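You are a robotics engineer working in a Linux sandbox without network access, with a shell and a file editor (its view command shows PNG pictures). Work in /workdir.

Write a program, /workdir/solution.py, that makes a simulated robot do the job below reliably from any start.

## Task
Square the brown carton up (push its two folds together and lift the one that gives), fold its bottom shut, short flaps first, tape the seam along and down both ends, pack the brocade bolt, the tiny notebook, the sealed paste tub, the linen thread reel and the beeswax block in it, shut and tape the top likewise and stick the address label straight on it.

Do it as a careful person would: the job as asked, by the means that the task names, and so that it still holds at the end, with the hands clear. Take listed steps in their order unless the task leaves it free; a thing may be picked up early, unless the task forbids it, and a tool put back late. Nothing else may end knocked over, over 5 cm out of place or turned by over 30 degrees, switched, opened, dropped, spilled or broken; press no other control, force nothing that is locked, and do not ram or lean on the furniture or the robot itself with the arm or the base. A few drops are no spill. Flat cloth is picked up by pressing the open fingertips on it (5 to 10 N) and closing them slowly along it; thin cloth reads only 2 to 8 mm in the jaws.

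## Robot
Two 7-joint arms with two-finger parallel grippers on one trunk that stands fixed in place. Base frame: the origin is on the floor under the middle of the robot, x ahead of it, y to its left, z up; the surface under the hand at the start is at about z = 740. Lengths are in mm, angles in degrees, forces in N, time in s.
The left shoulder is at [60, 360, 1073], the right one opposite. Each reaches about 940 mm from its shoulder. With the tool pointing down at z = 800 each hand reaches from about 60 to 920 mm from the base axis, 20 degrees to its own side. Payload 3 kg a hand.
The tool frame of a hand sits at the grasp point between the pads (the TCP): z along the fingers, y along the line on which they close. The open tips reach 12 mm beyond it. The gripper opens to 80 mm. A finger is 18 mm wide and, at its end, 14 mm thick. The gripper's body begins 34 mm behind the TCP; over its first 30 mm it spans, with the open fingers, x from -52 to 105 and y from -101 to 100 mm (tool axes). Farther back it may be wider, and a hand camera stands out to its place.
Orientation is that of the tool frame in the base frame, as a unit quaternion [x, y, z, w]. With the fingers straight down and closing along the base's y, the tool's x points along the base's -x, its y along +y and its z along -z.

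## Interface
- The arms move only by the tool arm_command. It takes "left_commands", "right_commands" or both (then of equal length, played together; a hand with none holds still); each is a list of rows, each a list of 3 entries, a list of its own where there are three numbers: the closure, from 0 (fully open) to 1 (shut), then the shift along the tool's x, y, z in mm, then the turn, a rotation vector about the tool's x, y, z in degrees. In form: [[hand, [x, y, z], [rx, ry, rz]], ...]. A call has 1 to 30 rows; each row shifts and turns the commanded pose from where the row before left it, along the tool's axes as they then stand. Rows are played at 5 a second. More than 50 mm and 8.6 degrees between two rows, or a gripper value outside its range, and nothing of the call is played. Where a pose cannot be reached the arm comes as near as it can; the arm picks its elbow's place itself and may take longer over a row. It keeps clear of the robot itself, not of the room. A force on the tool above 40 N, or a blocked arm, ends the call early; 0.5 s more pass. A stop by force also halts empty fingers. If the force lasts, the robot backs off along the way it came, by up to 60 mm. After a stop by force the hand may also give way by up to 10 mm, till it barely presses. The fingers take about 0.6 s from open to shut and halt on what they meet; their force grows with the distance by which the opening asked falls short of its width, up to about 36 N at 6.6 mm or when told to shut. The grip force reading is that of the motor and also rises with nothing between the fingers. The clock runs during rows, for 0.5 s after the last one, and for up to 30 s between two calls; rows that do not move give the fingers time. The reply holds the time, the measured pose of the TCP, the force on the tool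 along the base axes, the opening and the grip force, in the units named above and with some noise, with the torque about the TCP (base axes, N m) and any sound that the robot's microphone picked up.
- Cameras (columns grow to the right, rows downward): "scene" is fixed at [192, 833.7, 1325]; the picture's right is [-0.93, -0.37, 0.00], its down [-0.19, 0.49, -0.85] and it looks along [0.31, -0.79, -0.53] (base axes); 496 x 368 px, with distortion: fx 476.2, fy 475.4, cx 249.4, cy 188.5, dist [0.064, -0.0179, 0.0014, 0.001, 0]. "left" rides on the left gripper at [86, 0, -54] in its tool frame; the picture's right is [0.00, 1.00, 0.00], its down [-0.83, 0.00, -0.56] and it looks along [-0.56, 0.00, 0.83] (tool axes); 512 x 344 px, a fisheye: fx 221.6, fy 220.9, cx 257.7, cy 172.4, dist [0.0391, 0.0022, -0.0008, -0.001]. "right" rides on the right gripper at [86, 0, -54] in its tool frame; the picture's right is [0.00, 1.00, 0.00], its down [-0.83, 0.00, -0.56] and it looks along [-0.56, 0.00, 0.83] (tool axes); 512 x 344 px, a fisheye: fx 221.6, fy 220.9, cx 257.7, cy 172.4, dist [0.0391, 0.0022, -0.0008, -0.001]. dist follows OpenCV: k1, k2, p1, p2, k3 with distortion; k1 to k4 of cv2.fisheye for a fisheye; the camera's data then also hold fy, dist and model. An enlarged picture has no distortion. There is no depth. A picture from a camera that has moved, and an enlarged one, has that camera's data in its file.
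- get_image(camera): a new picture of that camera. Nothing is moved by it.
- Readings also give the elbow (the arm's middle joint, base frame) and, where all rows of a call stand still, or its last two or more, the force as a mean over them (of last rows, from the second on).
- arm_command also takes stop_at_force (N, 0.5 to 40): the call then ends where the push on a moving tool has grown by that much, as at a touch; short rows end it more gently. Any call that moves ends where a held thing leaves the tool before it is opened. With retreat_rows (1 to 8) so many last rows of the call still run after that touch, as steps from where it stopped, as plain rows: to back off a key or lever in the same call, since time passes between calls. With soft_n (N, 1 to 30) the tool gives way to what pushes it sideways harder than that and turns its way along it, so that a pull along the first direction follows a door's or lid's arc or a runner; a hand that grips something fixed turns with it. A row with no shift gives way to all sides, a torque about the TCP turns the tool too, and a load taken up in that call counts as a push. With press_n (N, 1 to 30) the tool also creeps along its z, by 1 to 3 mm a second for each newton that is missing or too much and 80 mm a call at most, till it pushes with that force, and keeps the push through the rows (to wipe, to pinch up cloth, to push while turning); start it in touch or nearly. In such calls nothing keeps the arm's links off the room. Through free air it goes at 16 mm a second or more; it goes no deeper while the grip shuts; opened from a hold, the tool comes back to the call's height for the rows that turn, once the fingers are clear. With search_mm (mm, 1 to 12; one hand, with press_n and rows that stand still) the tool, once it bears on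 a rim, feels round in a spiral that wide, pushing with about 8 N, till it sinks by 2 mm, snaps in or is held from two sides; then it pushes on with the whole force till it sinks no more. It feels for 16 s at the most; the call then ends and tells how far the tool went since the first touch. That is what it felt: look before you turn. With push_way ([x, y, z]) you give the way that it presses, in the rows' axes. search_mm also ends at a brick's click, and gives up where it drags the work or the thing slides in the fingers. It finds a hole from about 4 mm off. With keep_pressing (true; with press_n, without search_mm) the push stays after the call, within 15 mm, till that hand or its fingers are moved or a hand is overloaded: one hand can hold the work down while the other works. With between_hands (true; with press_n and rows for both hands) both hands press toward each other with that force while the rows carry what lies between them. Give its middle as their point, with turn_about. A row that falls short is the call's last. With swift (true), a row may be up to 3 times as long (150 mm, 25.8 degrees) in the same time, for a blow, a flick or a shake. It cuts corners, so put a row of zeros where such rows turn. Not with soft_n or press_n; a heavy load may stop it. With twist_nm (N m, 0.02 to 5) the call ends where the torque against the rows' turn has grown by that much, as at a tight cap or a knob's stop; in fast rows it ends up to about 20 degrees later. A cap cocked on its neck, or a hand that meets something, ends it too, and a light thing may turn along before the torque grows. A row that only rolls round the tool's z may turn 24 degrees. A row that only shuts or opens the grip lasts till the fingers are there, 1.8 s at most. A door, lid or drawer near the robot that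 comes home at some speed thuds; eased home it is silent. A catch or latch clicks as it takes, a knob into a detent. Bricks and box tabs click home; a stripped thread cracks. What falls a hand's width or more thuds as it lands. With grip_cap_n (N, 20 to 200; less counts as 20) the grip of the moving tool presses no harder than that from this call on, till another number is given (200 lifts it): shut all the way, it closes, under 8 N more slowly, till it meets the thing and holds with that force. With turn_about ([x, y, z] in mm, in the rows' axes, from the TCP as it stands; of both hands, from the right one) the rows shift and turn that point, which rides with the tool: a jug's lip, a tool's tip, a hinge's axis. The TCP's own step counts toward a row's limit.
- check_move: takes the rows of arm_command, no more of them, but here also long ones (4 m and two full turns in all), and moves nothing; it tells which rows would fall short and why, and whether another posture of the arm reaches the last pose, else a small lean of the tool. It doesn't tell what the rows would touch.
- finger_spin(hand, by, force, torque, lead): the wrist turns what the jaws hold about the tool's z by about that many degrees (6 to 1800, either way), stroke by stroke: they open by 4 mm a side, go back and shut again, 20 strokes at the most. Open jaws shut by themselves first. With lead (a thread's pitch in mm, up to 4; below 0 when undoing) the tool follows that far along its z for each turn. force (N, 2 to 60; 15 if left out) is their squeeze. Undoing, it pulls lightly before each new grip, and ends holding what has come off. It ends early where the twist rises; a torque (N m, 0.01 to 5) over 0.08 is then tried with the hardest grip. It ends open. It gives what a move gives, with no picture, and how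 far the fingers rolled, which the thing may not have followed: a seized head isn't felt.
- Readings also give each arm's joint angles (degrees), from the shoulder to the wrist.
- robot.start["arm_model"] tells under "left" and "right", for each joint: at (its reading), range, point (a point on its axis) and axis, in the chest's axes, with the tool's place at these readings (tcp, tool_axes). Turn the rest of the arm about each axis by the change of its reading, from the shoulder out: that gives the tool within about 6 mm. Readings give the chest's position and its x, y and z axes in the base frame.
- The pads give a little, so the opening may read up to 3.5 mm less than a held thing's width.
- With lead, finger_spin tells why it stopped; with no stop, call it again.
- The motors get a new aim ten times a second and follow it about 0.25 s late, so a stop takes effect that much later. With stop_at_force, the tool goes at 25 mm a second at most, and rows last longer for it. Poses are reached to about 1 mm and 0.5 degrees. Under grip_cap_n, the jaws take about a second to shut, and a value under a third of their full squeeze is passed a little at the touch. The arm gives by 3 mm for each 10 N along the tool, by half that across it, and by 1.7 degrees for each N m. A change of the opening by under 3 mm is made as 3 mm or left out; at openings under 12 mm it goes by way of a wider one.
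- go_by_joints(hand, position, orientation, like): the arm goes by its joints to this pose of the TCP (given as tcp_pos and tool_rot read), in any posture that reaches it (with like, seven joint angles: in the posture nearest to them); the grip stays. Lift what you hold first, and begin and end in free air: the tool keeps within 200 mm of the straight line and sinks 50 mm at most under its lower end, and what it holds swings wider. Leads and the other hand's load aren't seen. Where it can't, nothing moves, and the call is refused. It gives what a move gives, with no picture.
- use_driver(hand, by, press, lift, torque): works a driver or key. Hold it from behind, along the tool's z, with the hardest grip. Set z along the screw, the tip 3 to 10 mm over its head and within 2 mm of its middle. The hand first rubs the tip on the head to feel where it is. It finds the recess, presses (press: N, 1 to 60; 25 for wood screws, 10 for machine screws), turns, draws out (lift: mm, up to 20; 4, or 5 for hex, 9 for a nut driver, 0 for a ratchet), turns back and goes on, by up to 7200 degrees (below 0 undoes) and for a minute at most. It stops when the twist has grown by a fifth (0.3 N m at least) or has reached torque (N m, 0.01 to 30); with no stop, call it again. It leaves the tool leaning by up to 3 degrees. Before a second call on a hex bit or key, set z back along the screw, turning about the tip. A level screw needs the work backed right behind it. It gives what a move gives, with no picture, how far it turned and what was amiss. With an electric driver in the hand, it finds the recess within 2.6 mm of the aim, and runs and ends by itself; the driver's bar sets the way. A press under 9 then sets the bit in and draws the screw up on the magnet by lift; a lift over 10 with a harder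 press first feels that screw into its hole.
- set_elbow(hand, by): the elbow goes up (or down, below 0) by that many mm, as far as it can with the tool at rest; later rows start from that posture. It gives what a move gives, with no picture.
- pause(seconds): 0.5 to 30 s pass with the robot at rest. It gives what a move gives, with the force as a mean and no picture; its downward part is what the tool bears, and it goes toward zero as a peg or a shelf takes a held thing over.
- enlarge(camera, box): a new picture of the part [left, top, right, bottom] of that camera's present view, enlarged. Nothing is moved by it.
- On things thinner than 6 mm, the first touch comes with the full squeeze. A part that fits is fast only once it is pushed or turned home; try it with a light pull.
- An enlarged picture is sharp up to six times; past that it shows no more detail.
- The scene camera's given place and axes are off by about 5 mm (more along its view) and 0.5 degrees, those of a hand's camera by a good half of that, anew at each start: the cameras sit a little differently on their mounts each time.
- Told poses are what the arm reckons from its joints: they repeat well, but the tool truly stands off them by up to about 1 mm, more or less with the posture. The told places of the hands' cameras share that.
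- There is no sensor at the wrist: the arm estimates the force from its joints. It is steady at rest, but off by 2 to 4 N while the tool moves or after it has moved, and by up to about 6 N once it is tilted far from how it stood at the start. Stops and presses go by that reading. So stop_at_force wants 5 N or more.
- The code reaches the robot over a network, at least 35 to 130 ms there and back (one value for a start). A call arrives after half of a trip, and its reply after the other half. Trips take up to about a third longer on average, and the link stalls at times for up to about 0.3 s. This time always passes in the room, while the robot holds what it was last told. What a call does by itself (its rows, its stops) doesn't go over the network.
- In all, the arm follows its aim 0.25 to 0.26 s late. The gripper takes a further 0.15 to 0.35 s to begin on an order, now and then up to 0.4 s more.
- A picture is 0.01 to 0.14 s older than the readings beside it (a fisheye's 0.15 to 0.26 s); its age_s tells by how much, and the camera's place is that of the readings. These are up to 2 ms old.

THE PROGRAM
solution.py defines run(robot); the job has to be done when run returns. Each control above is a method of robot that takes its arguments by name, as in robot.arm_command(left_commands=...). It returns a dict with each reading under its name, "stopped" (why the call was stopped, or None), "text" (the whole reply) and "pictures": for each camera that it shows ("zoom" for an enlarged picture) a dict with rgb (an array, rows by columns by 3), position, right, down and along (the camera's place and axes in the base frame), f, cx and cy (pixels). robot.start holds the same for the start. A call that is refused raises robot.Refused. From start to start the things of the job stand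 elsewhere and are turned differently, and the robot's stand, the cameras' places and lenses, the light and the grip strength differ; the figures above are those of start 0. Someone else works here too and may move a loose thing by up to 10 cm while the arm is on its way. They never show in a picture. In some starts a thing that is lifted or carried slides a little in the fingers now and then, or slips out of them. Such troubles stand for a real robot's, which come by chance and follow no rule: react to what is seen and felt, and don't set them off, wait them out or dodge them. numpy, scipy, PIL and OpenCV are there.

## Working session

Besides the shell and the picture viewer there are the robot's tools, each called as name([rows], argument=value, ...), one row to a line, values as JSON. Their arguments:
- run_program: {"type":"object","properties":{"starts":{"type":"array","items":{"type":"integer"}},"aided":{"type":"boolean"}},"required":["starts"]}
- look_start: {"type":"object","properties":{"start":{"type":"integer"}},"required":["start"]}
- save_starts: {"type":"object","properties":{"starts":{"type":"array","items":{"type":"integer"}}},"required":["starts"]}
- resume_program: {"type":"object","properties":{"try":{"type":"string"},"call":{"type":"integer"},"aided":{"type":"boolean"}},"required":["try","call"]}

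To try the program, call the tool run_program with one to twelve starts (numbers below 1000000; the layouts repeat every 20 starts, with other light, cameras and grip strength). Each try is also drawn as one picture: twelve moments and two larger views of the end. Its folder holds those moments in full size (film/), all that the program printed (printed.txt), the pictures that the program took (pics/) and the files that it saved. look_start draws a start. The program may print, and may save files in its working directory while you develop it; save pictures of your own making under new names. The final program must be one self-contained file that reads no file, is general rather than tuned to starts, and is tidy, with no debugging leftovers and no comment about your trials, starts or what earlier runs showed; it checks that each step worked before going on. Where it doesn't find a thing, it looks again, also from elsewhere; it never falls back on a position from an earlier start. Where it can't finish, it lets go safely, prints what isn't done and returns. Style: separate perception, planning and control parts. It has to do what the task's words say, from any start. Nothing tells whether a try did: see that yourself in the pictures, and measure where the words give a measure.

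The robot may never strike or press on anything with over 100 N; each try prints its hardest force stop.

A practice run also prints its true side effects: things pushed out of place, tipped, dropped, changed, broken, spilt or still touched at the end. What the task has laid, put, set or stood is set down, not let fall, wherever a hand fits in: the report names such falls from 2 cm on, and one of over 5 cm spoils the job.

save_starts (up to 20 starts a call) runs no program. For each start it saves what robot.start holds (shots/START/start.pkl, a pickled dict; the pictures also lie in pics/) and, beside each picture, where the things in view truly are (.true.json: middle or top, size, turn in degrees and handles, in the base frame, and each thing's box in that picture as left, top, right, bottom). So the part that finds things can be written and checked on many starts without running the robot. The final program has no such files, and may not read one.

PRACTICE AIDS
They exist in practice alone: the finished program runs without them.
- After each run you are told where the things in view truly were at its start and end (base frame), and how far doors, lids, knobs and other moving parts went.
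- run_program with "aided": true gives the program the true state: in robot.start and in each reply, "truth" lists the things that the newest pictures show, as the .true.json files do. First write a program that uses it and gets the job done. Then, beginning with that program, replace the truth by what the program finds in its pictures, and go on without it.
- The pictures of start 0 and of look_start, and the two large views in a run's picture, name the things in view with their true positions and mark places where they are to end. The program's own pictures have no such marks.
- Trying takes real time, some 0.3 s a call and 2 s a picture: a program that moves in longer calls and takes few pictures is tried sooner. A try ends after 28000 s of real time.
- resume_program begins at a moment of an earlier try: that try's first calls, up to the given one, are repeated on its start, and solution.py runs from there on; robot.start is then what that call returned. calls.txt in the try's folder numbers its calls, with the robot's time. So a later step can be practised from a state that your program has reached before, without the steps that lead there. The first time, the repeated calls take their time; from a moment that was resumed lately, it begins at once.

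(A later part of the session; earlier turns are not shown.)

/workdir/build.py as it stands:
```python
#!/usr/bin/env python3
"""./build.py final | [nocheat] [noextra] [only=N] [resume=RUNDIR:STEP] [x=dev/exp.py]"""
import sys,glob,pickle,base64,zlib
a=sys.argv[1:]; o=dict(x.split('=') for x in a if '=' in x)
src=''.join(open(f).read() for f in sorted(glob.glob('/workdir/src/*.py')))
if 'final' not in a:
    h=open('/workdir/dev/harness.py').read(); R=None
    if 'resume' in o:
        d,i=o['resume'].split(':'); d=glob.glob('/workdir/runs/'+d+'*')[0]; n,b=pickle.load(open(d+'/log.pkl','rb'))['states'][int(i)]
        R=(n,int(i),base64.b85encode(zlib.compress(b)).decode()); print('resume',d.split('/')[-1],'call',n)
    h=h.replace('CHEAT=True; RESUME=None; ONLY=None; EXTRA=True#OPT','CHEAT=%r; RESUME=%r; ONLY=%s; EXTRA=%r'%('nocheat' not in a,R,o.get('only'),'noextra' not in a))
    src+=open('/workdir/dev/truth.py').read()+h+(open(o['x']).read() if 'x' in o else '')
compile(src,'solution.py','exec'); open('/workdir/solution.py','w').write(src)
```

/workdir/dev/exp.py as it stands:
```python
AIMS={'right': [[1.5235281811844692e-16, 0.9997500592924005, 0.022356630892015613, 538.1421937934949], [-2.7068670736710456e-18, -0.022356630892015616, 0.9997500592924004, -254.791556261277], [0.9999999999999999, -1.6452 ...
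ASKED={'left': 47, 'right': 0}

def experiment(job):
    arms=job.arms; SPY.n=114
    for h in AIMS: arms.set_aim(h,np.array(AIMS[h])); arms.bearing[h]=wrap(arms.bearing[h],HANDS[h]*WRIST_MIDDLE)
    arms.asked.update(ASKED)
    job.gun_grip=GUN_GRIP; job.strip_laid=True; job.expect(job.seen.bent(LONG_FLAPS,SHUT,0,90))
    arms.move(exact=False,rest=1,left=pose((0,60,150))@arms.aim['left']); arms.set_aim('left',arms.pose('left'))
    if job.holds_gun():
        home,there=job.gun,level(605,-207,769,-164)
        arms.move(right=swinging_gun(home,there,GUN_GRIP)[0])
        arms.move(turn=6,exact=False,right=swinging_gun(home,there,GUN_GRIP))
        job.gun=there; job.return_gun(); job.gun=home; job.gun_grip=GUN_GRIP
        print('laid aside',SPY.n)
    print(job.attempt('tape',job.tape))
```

run_program(starts=[301,303,305,307,309,310,311,313,314,315])

```text
start 301: the program ran to its end; ended at 754 s after 297 calls; force stops 0; side effects: brocade bolt was let fall 3 cm into its place; picture: runs/079_start301/film.png
truly, at the start (base frame, mm): brown carton middle [636.0, 65.0, 742.0], turned -69.0 degrees; brocade bolt middle [642.0, 474.0, 758.0], turned 0.0 degrees; brown carton inside top [595.0, 49.0, 818.0], turned -69.0 degrees; tiny notebook middle [739.0, 515.0, 755.0], turned -6.0 degrees; sealed paste tub middle [735.0, 410.0, 765.0], turned -2.0 degrees; linen thread reel middle [735.0, 305.0, 765.0], turned -2.0 degrees; beeswax block middle [641.0, 334.0, 756.0], turned 6.0 degrees; address label middle [620.0, -453.0, 821.0], turned -90.0 degrees; brown carton back bottom flap middle [608.0, -106.0, 751.0], turned to 0.0 degrees (shut 90.0, open 0.0); brown carton right bottom flap middle [624.0, -138.0, 744.0], turned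 to -0.0 degrees (shut 90.0, open 0.0); brown carton back wall middle [690.0, -74.0, 751.0], turned to 178.0 degrees (shut 90.0, open 0.0); red tape gun middle [631.0, -300.0, 775.0], turned 0.0 degrees; goods board middle [684.0, 407.0, 743.0], turned -2.0 degrees; brown carton front bottom flap middle [553.0, 33.0, 742.0], turned to 0.0 degrees (shut 90.0, open 0.0); brown carton left bottom flap middle [544.0, 67.0, 748.0], turned to 0.0 degrees (shut 90.0, open 0.0); brown carton back top flap middle [773.0, -42.0, 751.0], turned to 0.0 degrees (shut 90.0, open 0.0)
truly, at the end (base frame, mm): brown carton middle [536.0, -39.0, 792.0], turned 179.0 degrees; address label middle [534.0, -1.0, 845.0], turned -91.0 degrees; brown carton back top flap middle [531.0, 77.0, 843.0], turned to 90.4 degrees (shut 90.0, open 0.0); brown carton front top flap middle [536.0, -1.0, 843.0], turned to 90.4 degrees (shut 90.0, open 0.0); brown carton right top flap middle [460.0, 41.0, 837.0], turned to 93.1 degrees (shut 90.0, open 0.0); brown carton left top flap middle [608.0, 35.0, 837.0], turned to 93.7 degrees (shut 90.0, open 0.0); brown carton back wall middle [532.0, 115.0, 792.0], turned to 92.5 degrees (shut 90.0, open 0.0); brown carton right wall middle [422.0, 40.0, 792.0], turned to 87.5 degrees (shut 90.0, open 0.0); brown carton left wall middle [646.0, 36.0, 792.0], turned to 87.5 degrees (shut 90.0, open 0.0)
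truly, parts that move: brown carton back bottom flap turns from 90 (shut) to 0 (open) degrees: 0 at the start, 0 to 90.6 on the way, 90 at the end; brown carton right bottom flap turns from 90 (shut) to 0 (open) degrees: -0 at the start, -0 to 150.2 on the way, 89.7 at the end; brown carton back wall turns from 90 (shut) to 0 (open) degrees: 178 at the start, 48.2 to 178 on the way, 92.5 at the end; brown carton front bottom flap turns from 90 (shut) to 0 (open) degrees: 0 at the start, 0 to 90.6 on the way, 90 at the end; brown carton left bottom flap turns from 90 (shut) to 0 (open) degrees: 0 at the start, 0 to 163.2 on the way, 89.7 at the end; brown carton back top flap turns from 90 (shut) to 0 (open) degrees: 0 at the start, -150 to 90.4 on the way, 90.4 at the end; brown carton left wall turns from 90 (shut) to 0 (open) degrees: 2 at the start, 2 to 97.7 on the way, 87.5 at the end; brown carton left top flap turns from 90 (shut) to 0 (open) degrees: 0 at the start, 0 to 157.8 on the way, 93.7 at the end
The carton is packed, taped and labelled.

start 303: the program ran to its end; ended at 739 s after 301 calls; force stops 0; side effects: none; picture: runs/079_start303/film.png
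truly, at the start (base frame, mm): brown carton middle [514.0, 154.0, 742.0], turned -93.0 degrees; brocade bolt middle [597.0, 565.0, 758.0], turned -66.0 degrees; brown carton inside top [470.0, 156.0, 818.0], turned -93.0 degrees; tiny notebook middle [674.0, 493.0, 755.0], turned -72.0 degrees; sealed paste tub middle [576.0, 454.0, 765.0], turned -68.0 degrees; linen thread reel middle [481.0, 410.0, 765.0], turned -68.0 degrees; beeswax block middle [469.0, 508.0, 756.0], turned -60.0 degrees; address label middle [494.0, -366.0, 821.0], turned -89.0 degrees; brown carton back top flap middle [596.0, 0.0, 751.0], turned to 0.0 degrees (shut 90.0, open 0.0); carton leaflet middle [834.0, 72.0, 873.0], turned -95.0 degrees; brown carton back wall middle [507.0, 4.0, 751.0], turned to 178.0 degrees (shut 90.0, open 0.0); brown carton front top flap middle [603.0, 149.0, 742.0], turned to 0.0 degrees (shut 90.0, open 0.0); brown carton left top flap middle [601.0, 185.0, 748.0], turned to 0.0 degrees (shut 90.0, open 0.0); brown carton left wall middle [516.0, 189.0, 748.0], turned to 2.0 degrees (shut 90.0, open 0.0); brown carton back bottom flap middle [419.0, 8.0, 751.0], turned to 0.0 degrees (shut 90.0, open 0.0); goods board middle [553.0, 499.0, 743.0], turned -68.0 degrees
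truly, at the end (base frame, mm): brown carton middle [445.0, 60.0, 792.0], turned -177.0 degrees; address label middle [439.0, 98.0, 845.0], turned -88.0 degrees; brown carton front top flap middle [443.0, 98.0, 843.0], turned to 90.4 degrees (shut 90.0, open 0.0); brown carton back top flap middle [433.0, 175.0, 843.0], turned to 90.3 degrees (shut 90.0, open 0.0); brown carton right top flap middle [364.0, 134.0, 838.0], turned to 91.2 degrees (shut 90.0, open 0.0); brown carton left top flap middle [512.0, 138.0, 835.0], turned to 96.5 degrees (shut 90.0, open 0.0); brown carton back wall middle [431.0, 213.0, 792.0], turned to 92.5 degrees (shut 90.0, open 0.0); brown carton right wall middle [326.0, 130.0, 792.0], turned to 87.5 degrees (shut 90.0, open 0.0); brown carton left wall middle [550.0, 142.0, 792.0], turned to 87.5 degrees (shut 90.0, open 0.0); brown carton back bottom flap middle [433.0, 175.0, 742.0], turned to 90.0 degrees (shut 90.0, open 0.0)
truly, parts that move: brown carton back top flap turns from 90 (shut) to 0 (open) degrees: 0 at the start, -151.3 to 90.4 on the way, 90.3 at the end; brown carton back wall turns from 90 (shut) to 0 (open) degrees: 178 at the start, 48 to 178 on the way, 92.5 at the end; brown carton front top flap turns from 90 (shut) to 0 (open) degrees: 0 at the start, -151.2 to 90.5 on the way, 90.4 at the end; brown carton left top flap turns from 90 (shut) to 0 (open) degrees: 0 at the start, 0 to 161.1 on the way, 96.5 at the end; brown carton left wall turns from 90 (shut) to 0 (open) degrees: 2 at the start, 2 to 98.4 on the way, 87.5 at the end; brown carton back bottom flap turns from 90 (shut) to 0 (open) degrees: 0 at the start, 0 to 90.5 on the way, 90 at the end; brown carton left bottom flap turns from 90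 (shut) to 0 (open) degrees: 0 at the start, 0 to 153.1 on the way, 89.7 at the end; brown carton front bottom flap turns from 90 (shut) to 0 (open) degrees: 0 at the start, -0.3 to 90.4 on the way, 90 at the end
The carton is packed, taped and labelled.

start 305: the program ran to its end; ended at 888 s after 361 calls; force stops 0; side effects: brocade bolt was let fall 3 cm into its place; picture: runs/079_start305/film.png
truly, at the start (base frame, mm): brown carton middle [608.0, 148.0, 742.0], turned -60.0 degrees; brocade bolt middle [766.0, 500.0, 758.0], turned -74.0 degrees; brown carton inside top [569.0, 126.0, 818.0], turned -60.0 degrees; tiny notebook middle [833.0, 419.0, 755.0], turned -80.0 degrees; sealed paste tub middle [731.0, 394.0, 765.0], turned -76.0 degrees; linen thread reel middle [630.0, 364.0, 765.0], turned -76.0 degrees; beeswax block middle [632.0, 462.0, 756.0], turned -68.0 degrees; address label middle [648.0, -397.0, 821.0], turned -78.0 degrees; brown carton back bottom flap middle [606.0, -26.0, 751.0], turned to 0.0 degrees (shut 90.0, open 0.0); brown carton right bottom flap middle [627.0, -55.0, 744.0], turned to -0.0 degrees (shut 90.0, open 0.0); brown carton front bottom flap middle [531.0, 104.0, 742.0], turned to 0.0 degrees (shut 90.0, open 0.0); red tape gun middle [625.0, -245.0, 775.0], turned 12.0 degrees; brown carton left bottom flap middle [517.0, 136.0, 748.0], turned to 0.0 degrees (shut 90.0, open 0.0); brown carton back wall middle [683.0, 18.0, 751.0], turned to 178.0 degrees (shut 90.0, open 0.0); brown carton right wall middle [701.0, -12.0, 744.0], turned to 2.0 degrees (shut 90.0, open 0.0); brown carton left wall middle [590.0, 178.0, 748.0], turned to 2.0 degrees (shut 90.0, open 0.0)
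truly, at the end (base frame, mm): brown carton middle [537.0, 15.0, 792.0], turned -178.0 degrees; address label middle [531.0, 53.0, 845.0], turned -89.0 degrees; brown carton back top flap middle [526.0, 130.0, 843.0], turned to 90.3 degrees (shut 90.0, open 0.0); brown carton front top flap middle [535.0, 53.0, 843.0], turned to 90.4 degrees (shut 90.0, open 0.0); brown carton right top flap middle [457.0, 90.0, 838.0], turned to 91.9 degrees (shut 90.0, open 0.0); brown carton left top flap middle [605.0, 93.0, 835.0], turned to 96.2 degrees (shut 90.0, open 0.0); brown carton back wall middle [525.0, 168.0, 792.0], turned to 92.5 degrees (shut 90.0, open 0.0); brown carton left wall middle [643.0, 96.0, 792.0], turned to 87.5 degrees (shut 90.0, open 0.0); brown carton right wall middle [419.0, 88.0, 792.0], turned to 87.5 degrees (shut 90.0, open 0.0); brown carton front bottom flap middle [535.0, 53.0, 742.0], turned to 90.0 degrees (shut 90.0, open 0.0)
truly, parts that move: brown carton back bottom flap turns from 90 (shut) to 0 (open) degrees: 0 at the start, 0 to 90.4 on the way, 90 at the end; brown carton right bottom flap turns from 90 (shut) to 0 (open) degrees: -0 at the start, -0 to 158.9 on the way, 89.7 at the end; brown carton front bottom flap turns from 90 (shut) to 0 (open) degrees: 0 at the start, 0 to 90.4 on the way, 90 at the end; brown carton left bottom flap turns from 90 (shut) to 0 (open) degrees: 0 at the start, 0 to 151 on the way, 89.7 at the end; brown carton back wall turns from 90 (shut) to 0 (open) degrees: 178 at the start, 48.2 to 178 on the way, 92.5 at the end; brown carton right wall turns from 90 (shut) to 0 (open) degrees: 2 at the start, 2 to 131.8 on the way, 87.5 at the end; brown carton left wall turns from 90 (shut) to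 0 (open) degrees: 2 at the start, 2 to 96.5 on the way, 87.5 at the end; brown carton left top flap turns from 90 (shut) to 0 (open) degrees: 0 at the start, 0 to 161.7 on the way, 96.2 at the end
Trouble while trying to pack the sealed paste tub: stopped in row 9 (left hand): the held thing left the tool; the commanded pose is now the measured one
Trouble while trying to tape its top: stopped in row 7 (right hand): the held thing left the tool; the commanded pose is now the measured one
The carton is packed, taped and labelled.

start 307: the program ran to its end; ended at 728 s after 298 calls; force stops 0; side effects: brocade bolt was let fall 3 cm into its place; picture: runs/079_start307/film.png
truly, at the start (base frame, mm): brown carton middle [601.0, 32.0, 742.0], turned -84.0 degrees; brocade bolt middle [683.0, 397.0, 758.0], turned -79.0 degrees; brown carton inside top [557.0, 27.0, 818.0], turned -84.0 degrees; tiny notebook middle [743.0, 310.0, 755.0], turned -85.0 degrees; sealed paste tub middle [640.0, 293.0, 765.0], turned -81.0 degrees; linen thread reel middle [537.0, 271.0, 765.0], turned -81.0 degrees; beeswax block middle [546.0, 369.0, 756.0], turned -73.0 degrees; address label middle [619.0, -461.0, 821.0], turned -91.0 degrees; brown carton back bottom flap middle [529.0, -126.0, 751.0], turned to 0.0 degrees (shut 90.0, open 0.0); brown carton right bottom flap middle [537.0, -161.0, 744.0], turned to -0.0 degrees (shut 90.0, open 0.0); brown carton back wall middle [617.0, -117.0, 751.0], turned to 178.0 degrees (shut 90.0, open 0.0); brown carton front bottom flap middle [513.0, 23.0, 742.0], turned to 0.0 degrees (shut 90.0, open 0.0); brown carton right wall middle [621.0, -152.0, 744.0], turned to 2.0 degrees (shut 90.0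, open 0.0); brown carton left bottom flap middle [513.0, 58.0, 748.0], turned to 0.0 degrees (shut 90.0, open 0.0); goods board middle [627.0, 342.0, 743.0], turned -81.0 degrees; brown carton left wall middle [598.0, 67.0, 748.0], turned to 2.0 degrees (shut 90.0, open 0.0)
truly, at the end (base frame, mm): brown carton middle [533.0, -56.0, 792.0], turned 180.0 degrees; address label middle [532.0, -20.0, 845.0], turned -89.0 degrees; brown carton back top flap middle [527.0, 59.0, 843.0], turned to 90.3 degrees (shut 90.0, open 0.0); brown carton front top flap middle [533.0, -18.0, 843.0], turned to 90.5 degrees (shut 90.0, open 0.0); brown carton right top flap middle [456.0, 22.0, 838.0], turned to 91.5 degrees (shut 90.0, open 0.0); brown carton left top flap middle [604.0, 19.0, 834.0], turned to 97.0 degrees (shut 90.0, open 0.0); brown carton back wall middle [527.0, 97.0, 792.0], turned to 92.5 degrees (shut 90.0, open 0.0); brown carton left wall middle [642.0, 20.0, 792.0], turned to 87.5 degrees (shut 90.0, open 0.0); brown carton right wall middle [418.0, 21.0, 792.0], turned to 87.5 degrees (shut 90.0, open 0.0); brown carton front bottom flap middle [533.0, -18.0, 742.0], turned to 90.0 degrees (shut 90.0, open 0.0); goods board middle [626.0, 342.0, 743.0], turned -81.0 degrees
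truly, parts that move: brown carton back bottom flap turns from 90 (shut) to 0 (open) degrees: 0 at the start, 0 to 90.5 on the way, 90 at the end; brown carton right bottom flap turns from 90 (shut) to 0 (open) degrees: -0 at the start, -0 to 163.4 on the way, 89.7 at the end; brown carton back wall turns from 90 (shut) to 0 (open) degrees: 178 at the start, 47.9 to 178 on the way, 92.5 at the end; brown carton front bottom flap turns from 90 (shut) to 0 (open) degrees: 0 at the start, 0 to 90.4 on the way, 90 at the end; brown carton right wall turns from 90 (shut) to 0 (open) degrees: 2 at the start, 2 to 132.1 on the way, 87.5 at the end; brown carton left bottom flap turns from 90 (shut) to 0 (open) degrees: 0 at the start, 0 to 148.8 on the way, 89.7 at the end; brown carton left wall turns from 90 (shut) to 0 (open) degrees: 2 at the start, 2 to 99 on the way, 87.5 at the end; brown carton left top flap turns from 90 (shut) to 0 (open) degrees: 0 at the start, 0 to 163.5 on the way, 97 at the end
The carton is packed, taped and labelled.

start 309: the program ran to its end; ended at 562 s after 240 calls; force stops 0; side effects: none; picture: runs/079_start309/film.png
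truly, at the start (base frame, mm): brown carton middle [670.0, 23.0, 742.0], turned -83.0 degrees; brocade bolt middle [714.0, 277.0, 758.0], turned 146.0 degrees; brown carton inside top [626.0, 18.0, 818.0], turned -83.0 degrees; tiny notebook middle [610.0, 297.0, 755.0], turned 140.0 degrees; sealed paste tub middle [672.0, 382.0, 765.0], turned 144.0 degrees; linen thread reel middle [729.0, 470.0, 765.0], turned 144.0 degrees; beeswax block middle [791.0, 394.0, 756.0], turned 152.0 degrees; address label middle [748.0, -477.0, 821.0], turned -93.0 degrees; brown carton right bottom flap middle [609.0, -171.0, 744.0], turned to -0.0 degrees (shut 90.0, open 0.0); brown carton back bottom flap middle [601.0, -137.0, 751.0], turned to 0.0 degrees (shut 90.0, open 0.0); brown carton right wall middle [693.0, -161.0, 744.0], turned to 2.0 degrees (shut 90.0, open 0.0); brown carton back wall middle [689.0, -126.0, 751.0], turned to 178.0 degrees (shut 90.0, open 0.0); red tape gun middle [767.0, -324.0, 775.0], turned -3.0 degrees; brown carton right top flap middle [778.0, -150.0, 744.0], turned to -0.0 degrees (shut 90.0, open 0.0); brown carton back top flap middle [777.0, -115.0, 751.0], turned to 0.0 degrees (shut 90.0, open 0.0); goods board middle [715.0, 356.0, 743.0], turned 144.0 degrees
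truly, at the end (base frame, mm): brown carton middle [590.0, -33.0, 866.0], turned -12.0 degrees; brocade bolt middle [713.0, 280.0, 758.0], turned 146.0 degrees; brown carton inside top [606.0, 42.0, 911.0], turned -12.0 degrees; tiny notebook middle [610.0, 299.0, 755.0], turned 140.0 degrees; sealed paste tub middle [671.0, 384.0, 765.0], turned 144.0 degrees; beeswax block middle [791.0, 396.0, 756.0], turned 152.0 degrees; address label middle [748.0, -477.0, 821.0], turned -93.0 degrees; brown carton left bottom flap middle [536.0, 55.0, 912.0], turned to 91.5 degrees (shut 90.0, open 0.0); brown carton front bottom flap middle [597.0, 4.0, 917.0], turned to 90.3 degrees (shut 90.0, open 0.0); brown carton back bottom flap middle [620.0, 78.0, 917.0], turned to 90.5 degrees (shut 90.0, open 0.0); brown carton left wall middle [499.0, 65.0, 866.0], turned to 87.4 degrees (shut 90.0, open 0.0); brown carton right bottom flap middle [681.0, 27.0, 908.0], turned to 97.8 degrees (shut 90.0, open 0.0); brown carton back wall middle [628.0, 115.0, 866.0], turned to 92.6 degrees (shut 90.0, open 0.0); brown carton right wall middle [718.0, 18.0, 866.0], turned to 87.4 degrees (shut 90.0, open 0.0); brown carton left top flap middle [499.0, 65.0, 782.0], turned to -0.1 degrees (shut 90.0, open 0.0); red tape gun middle [776.0, -327.0, 775.0], turned -3.0 degrees
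truly, parts that move: brown carton right bottom flap turns from 90 (shut) to 0 (open) degrees: -0 at the start, -0 to 164.5 on the way, 97.8 at the end; brown carton back bottom flap turns from 90 (shut) to 0 (open) degrees: 0 at the start, 0 to 90.5 on the way, 90.5 at the end; brown carton right wall turns from 90 (shut) to 0 (open) degrees: 2 at the start, 2 to 131.2 on the way, 87.4 at the end; brown carton back wall turns from 90 (shut) to 0 (open) degrees: 178 at the start, 48.8 to 178 on the way, 92.6 at the end; brown carton right top flap turns from 90 (shut) to 0 (open) degrees: -0 at the start, -0 to -0 on the way, 0 at the end; brown carton back top flap turns from 90 (shut) to 0 (open) degrees: 0 at the start, 0 to 1.9 on the way, 0.5 at the end; brown carton left wall turns from 90 (shut) to 0 (open) degrees: 2 at the start, 2 to 96.9 on the way, 87.4 at the end; brown carton front bottom flap turns from 90 (shut) to 0 (open) degrees: 0 at the start, -0.1 to 90.4 on the way, 90.3 at the end
Trouble while trying to tape its bottom: the tape has a gap or a short end
Trouble while trying to tape its bottom: the right hand fell short
Trouble while trying to tape its bottom: the right hand fell short
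Trouble while trying to tape its bottom: the right hand fell short
Not done: tape its bottom, tip it onto its end, set it upright, spread its top flaps, pack the brocade bolt, pack the tiny notebook, pack the sealed paste tub, pack the linen thread reel, pack the beeswax block, fold its top shut, tape its top, stick the label on.

start 310: the program ran to its end; ended at 752 s after 298 calls; force stops 0; side effects: brocade bolt was let fall 3 cm into its place; picture: runs/079_start310/film.png
truly, at the start (base frame, mm): brown carton middle [434.0, 43.0, 742.0], turned -70.0 degrees; brocade bolt middle [419.0, 359.0, 758.0], turned 80.0 degrees; brown carton inside top [392.0, 28.0, 818.0], turned -70.0 degrees; tiny notebook middle [394.0, 461.0, 755.0], turned 74.0 degrees; sealed paste tub middle [497.0, 439.0, 765.0], turned 78.0 degrees; linen thread reel middle [601.0, 422.0, 765.0], turned 78.0 degrees; beeswax block middle [557.0, 334.0, 756.0], turned 86.0 degrees; address label middle [499.0, -523.0, 821.0], turned -75.0 degrees; brown carton back wall middle [484.0, -99.0, 751.0], turned to 178.0 degrees (shut 90.0, open 0.0); brown carton right wall middle [496.0, -132.0, 744.0], turned to 2.0 degrees (shut 90.0, open 0.0); brown carton back top flap middle [568.0, -69.0, 751.0], turned to 0.0 degrees (shut 90.0, open 0.0); brown carton back bottom flap middle [401.0, -128.0, 751.0], turned to 0.0 degrees (shut 90.0, open 0.0); brown carton right top flap middle [576.0, -103.0, 744.0], turned to -0.0 degrees (shut 90.0, open 0.0); brown carton right bottom flap middle [416.0, -160.0, 744.0], turned to -0.0 degrees (shut 90.0, open 0.0); brown carton left wall middle [422.0, 76.0, 748.0], turned to 2.0 degrees (shut 90.0, open 0.0);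 brown carton front top flap middle [518.0, 72.0, 742.0], turned to 0.0 degrees (shut 90.0, open 0.0)
truly, at the end (base frame, mm): brown carton middle [447.0, -11.0, 792.0], turned -176.0 degrees; address label middle [443.0, 27.0, 845.0], turned -87.0 degrees; brown carton front top flap middle [444.0, 27.0, 843.0], turned to 90.4 degrees (shut 90.0, open 0.0); brown carton right top flap middle [365.0, 62.0, 839.0], turned to 90.9 degrees (shut 90.0, open 0.0); brown carton back top flap middle [433.0, 104.0, 843.0], turned to 90.3 degrees (shut 90.0, open 0.0); brown carton left top flap middle [512.0, 69.0, 836.0], turned to 94.9 degrees (shut 90.0, open 0.0); brown carton back wall middle [430.0, 142.0, 792.0], turned to 92.5 degrees (shut 90.0, open 0.0); brown carton right wall middle [327.0, 57.0, 792.0], turned to 87.5 degrees (shut 90.0, open 0.0); brown carton left wall middle [550.0, 73.0, 792.0], turned to 87.5 degrees (shut 90.0, open 0.0); brown carton front bottom flap middle [444.0, 27.0, 742.0], turned to 90.0 degrees (shut 90.0, open 0.0); goods board middle [492.0, 389.0, 743.0], turned 78.0 degrees
truly, parts that move: brown carton back wall turns from 90 (shut) to 0 (open) degrees: 178 at the start, 47.8 to 178 on the way, 92.5 at the end; brown carton right wall turns from 90 (shut) to 0 (open) degrees: 2 at the start, 2 to 132.2 on the way, 87.5 at the end; brown carton back top flap turns from 90 (shut) to 0 (open) degrees: 0 at the start, -151.8 to 90.4 on the way, 90.3 at the end; brown carton back bottom flap turns from 90 (shut) to 0 (open) degrees: 0 at the start, -0.3 to 90.4 on the way, 90 at the end; brown carton right top flap turns from 90 (shut) to 0 (open) degrees: -0 at the start, -0 to 152 on the way, 90.9 at the end; brown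 carton right bottom flap turns from 90 (shut) to 0 (open) degrees: -0 at the start, -0 to 159.7 on the way, 89.7 at the end; brown carton left wall turns from 90 (shut) to 0 (open) degrees: 2 at the start, 2 to 98.7 on the way, 87.5 at the end; brown carton front top flap turns from 90 (shut) to 0 (open) degrees: 0 at the start, -151.8 to 90.5 on the way, 90.4 at the end
The carton is packed, taped and labelled.

start 311: the program ran to its end; ended at 728 s after 287 calls; force stops 0; side effects: brocade bolt was let fall 3 cm into its place; picture: runs/079_start311/film.png
truly, at the start (base frame, mm): brown carton middle [588.0, 204.0, 742.0], turned -86.0 degrees; brocade bolt middle [718.0, 521.0, 758.0], turned -95.0 degrees; brown carton inside top [543.0, 201.0, 818.0], turned -86.0 degrees; tiny notebook middle [751.0, 421.0, 755.0], turned -101.0 degrees; sealed paste tub middle [647.0, 435.0, 765.0], turned -97.0 degrees; linen thread reel middle [542.0, 443.0, 765.0], turned -97.0 degrees; beeswax block middle [579.0, 534.0, 756.0], turned -89.0 degrees; address label middle [661.0, -356.0, 821.0], turned -90.0 degrees; brown carton back bottom flap middle [509.0, 48.0, 751.0], turned to 0.0 degrees (shut 90.0, open 0.0); brown carton right bottom flap middle [515.0, 14.0, 744.0], turned to -0.0 degrees (shut 90.0, open 0.0); brown carton back wall middle [597.0, 54.0, 751.0], turned to 178.0 degrees (shut 90.0, open 0.0); brown carton front bottom flap middle [499.0, 198.0, 742.0], turned to 0.0 degrees (shut 90.0, open 0.0); goods board middle [648.0, 485.0, 743.0], turned -97.0 degrees; brown carton left bottom flap middle [501.0, 233.0, 748.0], turned to 0.0 degrees (shut 90.0, open 0.0); brown carton left wall middle [586.0, 239.0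, 748.0], turned to 2.0 degrees (shut 90.0, open 0.0); brown carton back top flap middle [686.0, 60.0, 751.0], turned to 0.0 degrees (shut 90.0, open 0.0)
truly, at the end (base frame, mm): brown carton middle [531.0, 29.0, 792.0], turned 178.0 degrees; address label middle [530.0, 68.0, 845.0], turned -92.0 degrees; brown carton front top flap middle [532.0, 67.0, 843.0], turned to 90.4 degrees (shut 90.0, open 0.0); brown carton back top flap middle [529.0, 145.0, 843.0], turned to 90.3 degrees (shut 90.0, open 0.0); brown carton right top flap middle [457.0, 111.0, 838.0], turned to 91.1 degrees (shut 90.0, open 0.0); brown carton left top flap middle [604.0, 101.0, 835.0], turned to 95.7 degrees (shut 90.0, open 0.0); brown carton back wall middle [531.0, 183.0, 792.0], turned to 92.5 degrees (shut 90.0, open 0.0); brown carton right wall middle [419.0, 111.0, 792.0], turned to 87.5 degrees (shut 90.0, open 0.0); brown carton left wall middle [642.0, 101.0, 792.0], turned to 87.5 degrees (shut 90.0, open 0.0)
truly, parts that move: brown carton back bottom flap turns from 90 (shut) to 0 (open) degrees: 0 at the start, 0 to 90.5 on the way, 90 at the end; brown carton right bottom flap turns from 90 (shut) to 0 (open) degrees: -0 at the start, -0 to 166.8 on the way, 89.7 at the end; brown carton back wall turns from 90 (shut) to 0 (open) degrees: 178 at the start, 48.6 to 178 on the way, 92.5 at the end; brown carton front bottom flap turns from 90 (shut) to 0 (open) degrees: 0 at the start, 0 to 90.4 on the way, 90 at the end; brown carton left bottom flap turns from 90 (shut) to 0 (open) degrees: 0 at the start, 0 to 146.7 on the way, 89.7 at the end; brown carton left wall turns from 90 (shut) to 0 (open) degrees: 2 at the start, 2 to 97.3 on the way, 87.5 at the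 end; brown carton back top flap turns from 90 (shut) to 0 (open) degrees: 0 at the start, -150.9 to 90.4 on the way, 90.3 at the end; brown carton front top flap turns from 90 (shut) to 0 (open) degrees: 0 at the start, -151.5 to 90.5 on the way, 90.4 at the end
The carton is packed, taped and labelled.

start 313: the program ran to its end; ended at 734 s after 293 calls; force stops 0; side effects: brocade bolt was let fall 3 cm into its place; picture: runs/079_start313/film.png
truly, at the start (base frame, mm): brown carton middle [538.0, 124.0, 742.0], turned -106.0 degrees; brocade bolt middle [594.0, 387.0, 758.0], turned 179.0 degrees; brown carton inside top [495.0, 136.0, 818.0], turned -106.0 degrees; tiny notebook middle [497.0, 347.0, 755.0], turned 173.0 degrees; sealed paste tub middle [502.0, 451.0, 765.0], turned 177.0 degrees; linen thread reel middle [503.0, 557.0, 765.0], turned 177.0 degrees; beeswax block middle [596.0, 527.0, 756.0], turned -175.0 degrees; address label middle [548.0, -416.0, 821.0], turned -92.0 degrees; brown carton back wall middle [497.0, -20.0, 751.0], turned to 178.0 degrees (shut 90.0, open 0.0); brown carton back bottom flap middle [411.0, 4.0, 751.0], turned to 0.0 degrees (shut 90.0, open 0.0); brown carton right bottom flap middle [405.0, -30.0, 744.0], turned to -0.0 degrees (shut 90.0, open 0.0); brown carton back top flap middle [582.0, -45.0, 751.0], turned to 0.0 degrees (shut 90.0, open 0.0); brown carton front bottom flap middle [453.0, 149.0, 742.0], turned to 0.0 degrees (shut 90.0, open 0.0); brown carton left wall middle [548.0, 158.0, 748.0], turned to 2.0 degrees (shut 90.0, open 0.0); brown carton front top flap middle [623.0, 99.0, 742.0], turned to 0.0 degrees (shut 90.0, open 0.0); goods board middle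 [553.0, 454.0, 743.0], turned 177.0 degrees
truly, at the end (base frame, mm): brown carton middle [452.0, 3.0, 792.0], turned -175.0 degrees; address label middle [446.0, 40.0, 845.0], turned -85.0 degrees; brown carton back top flap middle [435.0, 117.0, 843.0], turned to 90.4 degrees (shut 90.0, open 0.0); brown carton front top flap middle [448.0, 41.0, 843.0], turned to 90.4 degrees (shut 90.0, open 0.0); brown carton right top flap middle [368.0, 74.0, 837.0], turned to 93.1 degrees (shut 90.0, open 0.0); brown carton left top flap middle [515.0, 85.0, 836.0], turned to 94.9 degrees (shut 90.0, open 0.0); brown carton back wall middle [431.0, 155.0, 792.0], turned to 92.5 degrees (shut 90.0, open 0.0); brown carton left wall middle [553.0, 90.0, 792.0], turned to 87.5 degrees (shut 90.0, open 0.0); brown carton right wall middle [330.0, 69.0, 792.0], turned to 87.5 degrees (shut 90.0, open 0.0); carton leaflet middle [836.0, 96.0, 873.0], turned -101.0 degrees
truly, parts that move: brown carton back wall turns from 90 (shut) to 0 (open) degrees: 178 at the start, 48.5 to 178 on the way, 92.5 at the end; brown carton back bottom flap turns from 90 (shut) to 0 (open) degrees: 0 at the start, 0 to 90.4 on the way, 90 at the end; brown carton right bottom flap turns from 90 (shut) to 0 (open) degrees: -0 at the start, -0 to 158.2 on the way, 89.7 at the end; brown carton back top flap turns from 90 (shut) to 0 (open) degrees: 0 at the start, -151.5 to 90.4 on the way, 90.4 at the end; brown carton front bottom flap turns from 90 (shut) to 0 (open) degrees: 0 at the start, -0.1 to 90.4 on the way, 90 at the end; brown carton left wall turns from 90 (shut) to 0 (open) degrees: 2 at the start, 2 to 98.3 on the way, 87.5 at the end; brown carton front top flap turns from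 90 (shut) to 0 (open) degrees: 0 at the start, -151.8 to 90.4 on the way, 90.4 at the end; brown carton left bottom flap turns from 90 (shut) to 0 (open) degrees: 0 at the start, 0 to 153.9 on the way, 89.7 at the end
The carton is packed, taped and labelled.

start 314: the program ran to its end; ended at 756 s after 300 calls; force stops 0; side effects: none; picture: runs/079_start314/film.png
truly, at the start (base frame, mm): brown carton middle [612.0, 36.0, 742.0], turned -122.0 degrees; brocade bolt middle [586.0, 440.0, 758.0], turned -9.0 degrees; brown carton inside top [574.0, 60.0, 818.0], turned -122.0 degrees; tiny notebook middle [688.0, 465.0, 755.0], turned -15.0 degrees; sealed paste tub middle [667.0, 362.0, 765.0], turned -11.0 degrees; linen thread reel middle [651.0, 258.0, 765.0], turned -11.0 degrees; beeswax block middle [563.0, 301.0, 756.0], turned -3.0 degrees; address label middle [632.0, -477.0, 821.0], turned -87.0 degrees; brown carton back top flap middle [607.0, -138.0, 751.0], turned to 0.0 degrees (shut 90.0, open 0.0); red tape gun middle [634.0, -323.0, 775.0], turned 3.0 degrees; brown carton front top flap middle [687.0, -12.0, 742.0], turned to 0.0 degrees (shut 90.0, open 0.0); brown carton back wall middle [532.0, -91.0, 751.0], turned to 178.0 degrees (shut 90.0, open 0.0); brown carton left top flap middle [703.0, 20.0, 748.0], turned to 0.0 degrees (shut 90.0, open 0.0); goods board middle [617.0, 367.0, 743.0], turned -11.0 degrees; brown carton left wall middle [631.0, 66.0, 748.0], turned to 2.0 degrees (shut 90.0, open 0.0); carton leaflet middle [955.0, -4.0, 873.0], turned -92.0 degrees
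truly, at the end (base frame, mm): brown carton middle [528.0, -79.0, 792.0], turned -179.0 degrees; address label middle [525.0, -41.0, 845.0], turned -88.0 degrees; brown carton back top flap middle [521.0, 37.0, 843.0], turned to 90.3 degrees (shut 90.0, open 0.0); brown carton front top flap middle [528.0, -40.0, 843.0], turned to 90.4 degrees (shut 90.0, open 0.0); brown carton right top flap middle [450.0, -1.0, 838.0], turned to 91.0 degrees (shut 90.0, open 0.0); brown carton left top flap middle [598.0, -2.0, 835.0], turned to 95.6 degrees (shut 90.0, open 0.0); brown carton back wall middle [520.0, 75.0, 792.0], turned to 92.5 degrees (shut 90.0, open 0.0); brown carton right wall middle [412.0, -3.0, 792.0], turned to 87.5 degrees (shut 90.0, open 0.0); brown carton left wall middle [636.0, 0.0, 792.0], turned to 87.5 degrees (shut 90.0, open 0.0); brown carton back bottom flap middle [521.0, 37.0, 742.0], turned to 90.0 degrees (shut 90.0, open 0.0)
truly, parts that move: brown carton back top flap turns from 90 (shut) to 0 (open) degrees: 0 at the start, -151.7 to 90.4 on the way, 90.3 at the end; brown carton front top flap turns from 90 (shut) to 0 (open) degrees: 0 at the start, -150.8 to 90.5 on the way, 90.4 at the end; brown carton back wall turns from 90 (shut) to 0 (open) degrees: 178 at the start, 48.4 to 178 on the way, 92.5 at the end; brown carton left top flap turns from 90 (shut) to 0 (open) degrees: 0 at the start, 0 to 160.9 on the way, 95.6 at the end; brown carton left wall turns from 90 (shut) to 0 (open) degrees: 2 at the start, 2 to 97.6 on the way, 87.5 at the end; brown carton back bottom flap turns from 90 (shut) to 0 (open) degrees: 0 at the start, 0 to 90.5 on the way, 90 at the end; brown carton front bottom flap turns from 90 (shut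) to 0 (open) degrees: 0 at the start, 0 to 90.4 on the way, 90 at the end; brown carton left bottom flap turns from 90 (shut) to 0 (open) degrees: 0 at the start, 0 to 147.2 on the way, 89.7 at the end
The carton is packed, taped and labelled.

start 315: the program ran to its end; ended at 746 s after 304 calls; force stops 0; side effects: brocade bolt was let fall 3 cm into its place; picture: runs/079_start315/film.png
truly, at the start (base frame, mm): brown carton middle [541.0, 63.0, 742.0], turned -100.0 degrees; brocade bolt middle [517.0, 339.0, 758.0], turned 98.0 degrees; brown carton inside top [497.0, 71.0, 818.0], turned -100.0 degrees; tiny notebook middle [463.0, 429.0, 755.0], turned 92.0 degrees; sealed paste tub middle [568.0, 440.0, 765.0], turned 96.0 degrees; linen thread reel middle [672.0, 455.0, 765.0], turned 96.0 degrees; beeswax block middle [656.0, 358.0, 756.0], turned 104.0 degrees; address label middle [580.0, -456.0, 821.0], turned -99.0 degrees; brown carton back bottom flap middle [427.0, -69.0, 751.0], turned to 0.0 degrees (shut 90.0, open 0.0); brown carton right bottom flap middle [424.0, -104.0, 744.0], turned to -0.0 degrees (shut 90.0, open 0.0); brown carton back wall middle [514.0, -85.0, 751.0], turned to 178.0 degrees (shut 90.0, open 0.0); brown carton front bottom flap middle [454.0, 79.0, 742.0], turned to 0.0 degrees (shut 90.0, open 0.0); brown carton left bottom flap middle [464.0, 112.0, 748.0], turned to 0.0 degrees (shut 90.0, open 0.0); brown carton left wall middle [547.0, 97.0, 748.0], turned to 2.0 degrees (shut 90.0, open 0.0); brown carton back top flap middle [602.0, -101.0, 751.0], turned to 0.0 degrees (shut 90.0, open 0.0); goods board middle [578.0, 390.0, 743.0], turned 96.0 degrees
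truly, at the end (base frame, mm): brown carton middle [503.0, -34.0, 792.0], turned -179.0 degrees; address label middle [499.0, 3.0, 845.0], turned -89.0 degrees; brown carton back top flap middle [494.0, 81.0, 843.0], turned to 90.4 degrees (shut 90.0, open 0.0); brown carton front top flap middle [502.0, 4.0, 843.0], turned to 90.4 degrees (shut 90.0, open 0.0); brown carton right top flap middle [424.0, 42.0, 837.0], turned to 93.0 degrees (shut 90.0, open 0.0); brown carton left top flap middle [572.0, 43.0, 836.0], turned to 94.2 degrees (shut 90.0, open 0.0); brown carton back wall middle [493.0, 119.0, 792.0], turned to 92.5 degrees (shut 90.0, open 0.0); brown carton right wall middle [386.0, 40.0, 792.0], turned to 87.5 degrees (shut 90.0, open 0.0); brown carton left wall middle [610.0, 45.0, 792.0], turned to 87.5 degrees (shut 90.0, open 0.0); goods board middle [578.0, 390.0, 743.0], turned 96.0 degrees
truly, parts that move: brown carton back bottom flap turns from 90 (shut) to 0 (open) degrees: 0 at the start, 0 to 90.5 on the way, 90 at the end; brown carton right bottom flap turns from 90 (shut) to 0 (open) degrees: -0 at the start, -0 to 158.8 on the way, 89.7 at the end; brown carton back wall turns from 90 (shut) to 0 (open) degrees: 178 at the start, 48.8 to 178 on the way, 92.5 at the end; brown carton front bottom flap turns from 90 (shut) to 0 (open) degrees: 0 at the start, 0 to 90.5 on the way, 90 at the end; brown carton left bottom flap turns from 90 (shut) to 0 (open) degrees: 0 at the start, 0 to 151.4 on the way, 89.7 at the end; brown carton left wall turns from 90 (shut) to 0 (open) degrees: 2 at the start, 2 to 97.6 on the way, 87.5 at the end; brown carton back top flap turns from 90 (shut) to 0 (open) degrees: 0 at the start, -151.1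 to 90.4 on the way, 90.4 at the end; brown carton right wall turns from 90 (shut) to 0 (open) degrees: 2 at the start, 2 to 131.2 on the way, 87.5 at the end
The carton is packed, taped and labelled.
```

```bash
cd /workdir; ./build.py nocheat; ls runs/079_start309/pics | wc -l; ls runs/079_start309/pics | grep png | tr '\n' ' ' | cut -c1-1500; cat runs/079_start309/pics/$(ls runs/079_start309/pics | grep json | sed -n 30p) | tr -d ' \n' | cut -c1-600; cat tools/tape.py
```

```text
108
000_left.png 000_right.png 000_scene.png 002_left.png 003_right.png 006_left.png 008_left.png 011_left.png 012_right.png 015_right.png 017_right.png 020_right.png 021_left.png 024_left.png 025_right.png 031_left.png 032_right.png 035_left.png 036_right.png 038_left.png 039_right.png 046_left.png 047_right.png 050_left.png 051_right.png 070_left.png 071_right.png 083_left.png 084_right.png 093_left.png 094_right.png 103_left.png 104_right.png 114_left.png 115_right.png 122_right.png 125_right.png 127_right.png 137_right.png 169_left.png 170_right.png 180_right.png 182_right.png 184_right.png 210_left.png 211_right.png 217_right.png 219_right.png 222_right.png 246_left.png 247_right.png 254_right.png 256_right.png 258_right.png 
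{"position":[756.1,263.9,1169.7],"right":[0.8195,-0.5731,0.0016],"down":[-0.3332,-0.4743,0.8148],"along":[-0.4662,-0.6683,-0.5797],"f":221.6,"cx":257.7,"cy":172.4,"fy":220.9,"dist":[0.0391,0.0022,-0.0008,-0.001],"model":"fisheye","age_s":0.23}
exec(open('/workdir/tools/lg.py').read())
def face(v,site,stance):
    s,y=np.meshgrid(np.arange(-217,217,.75),np.arange(-50,50,.75),indexing='xy')
    top=stance+LID; x=np.clip(s,-113,113); z=top-(np.abs(s)-np.abs(x))
    return cv2.remap(v.rgb,np.float32(v.project(apply(site,np.stack([x,y,z],-1)))),None,cv2.INTER_CUBIC),s
ims=[];tags=[]
for r in runs(sys.argv[1]):
    d=load(r)
    for e in d['log']:
        if e['kind']=='tape':
            vs=views_of(d,e); c=Carton(**e['carton']); a,s=face(vs[0],c.site,c.stance); b,_=face(vs[1],c.site,c.stance)
            im=np.where((s>0)[...,None],a,b)*np.where(abs(s)>116,2.4,1.1)[...,None]; ims.append(np.clip(im,0,255).astype(np.uint8)); tags.append(r[9:]+' #%d %.2f %.2f'%(e['n'],*e['got']))
sheet(ims,2,tags=tags)
```

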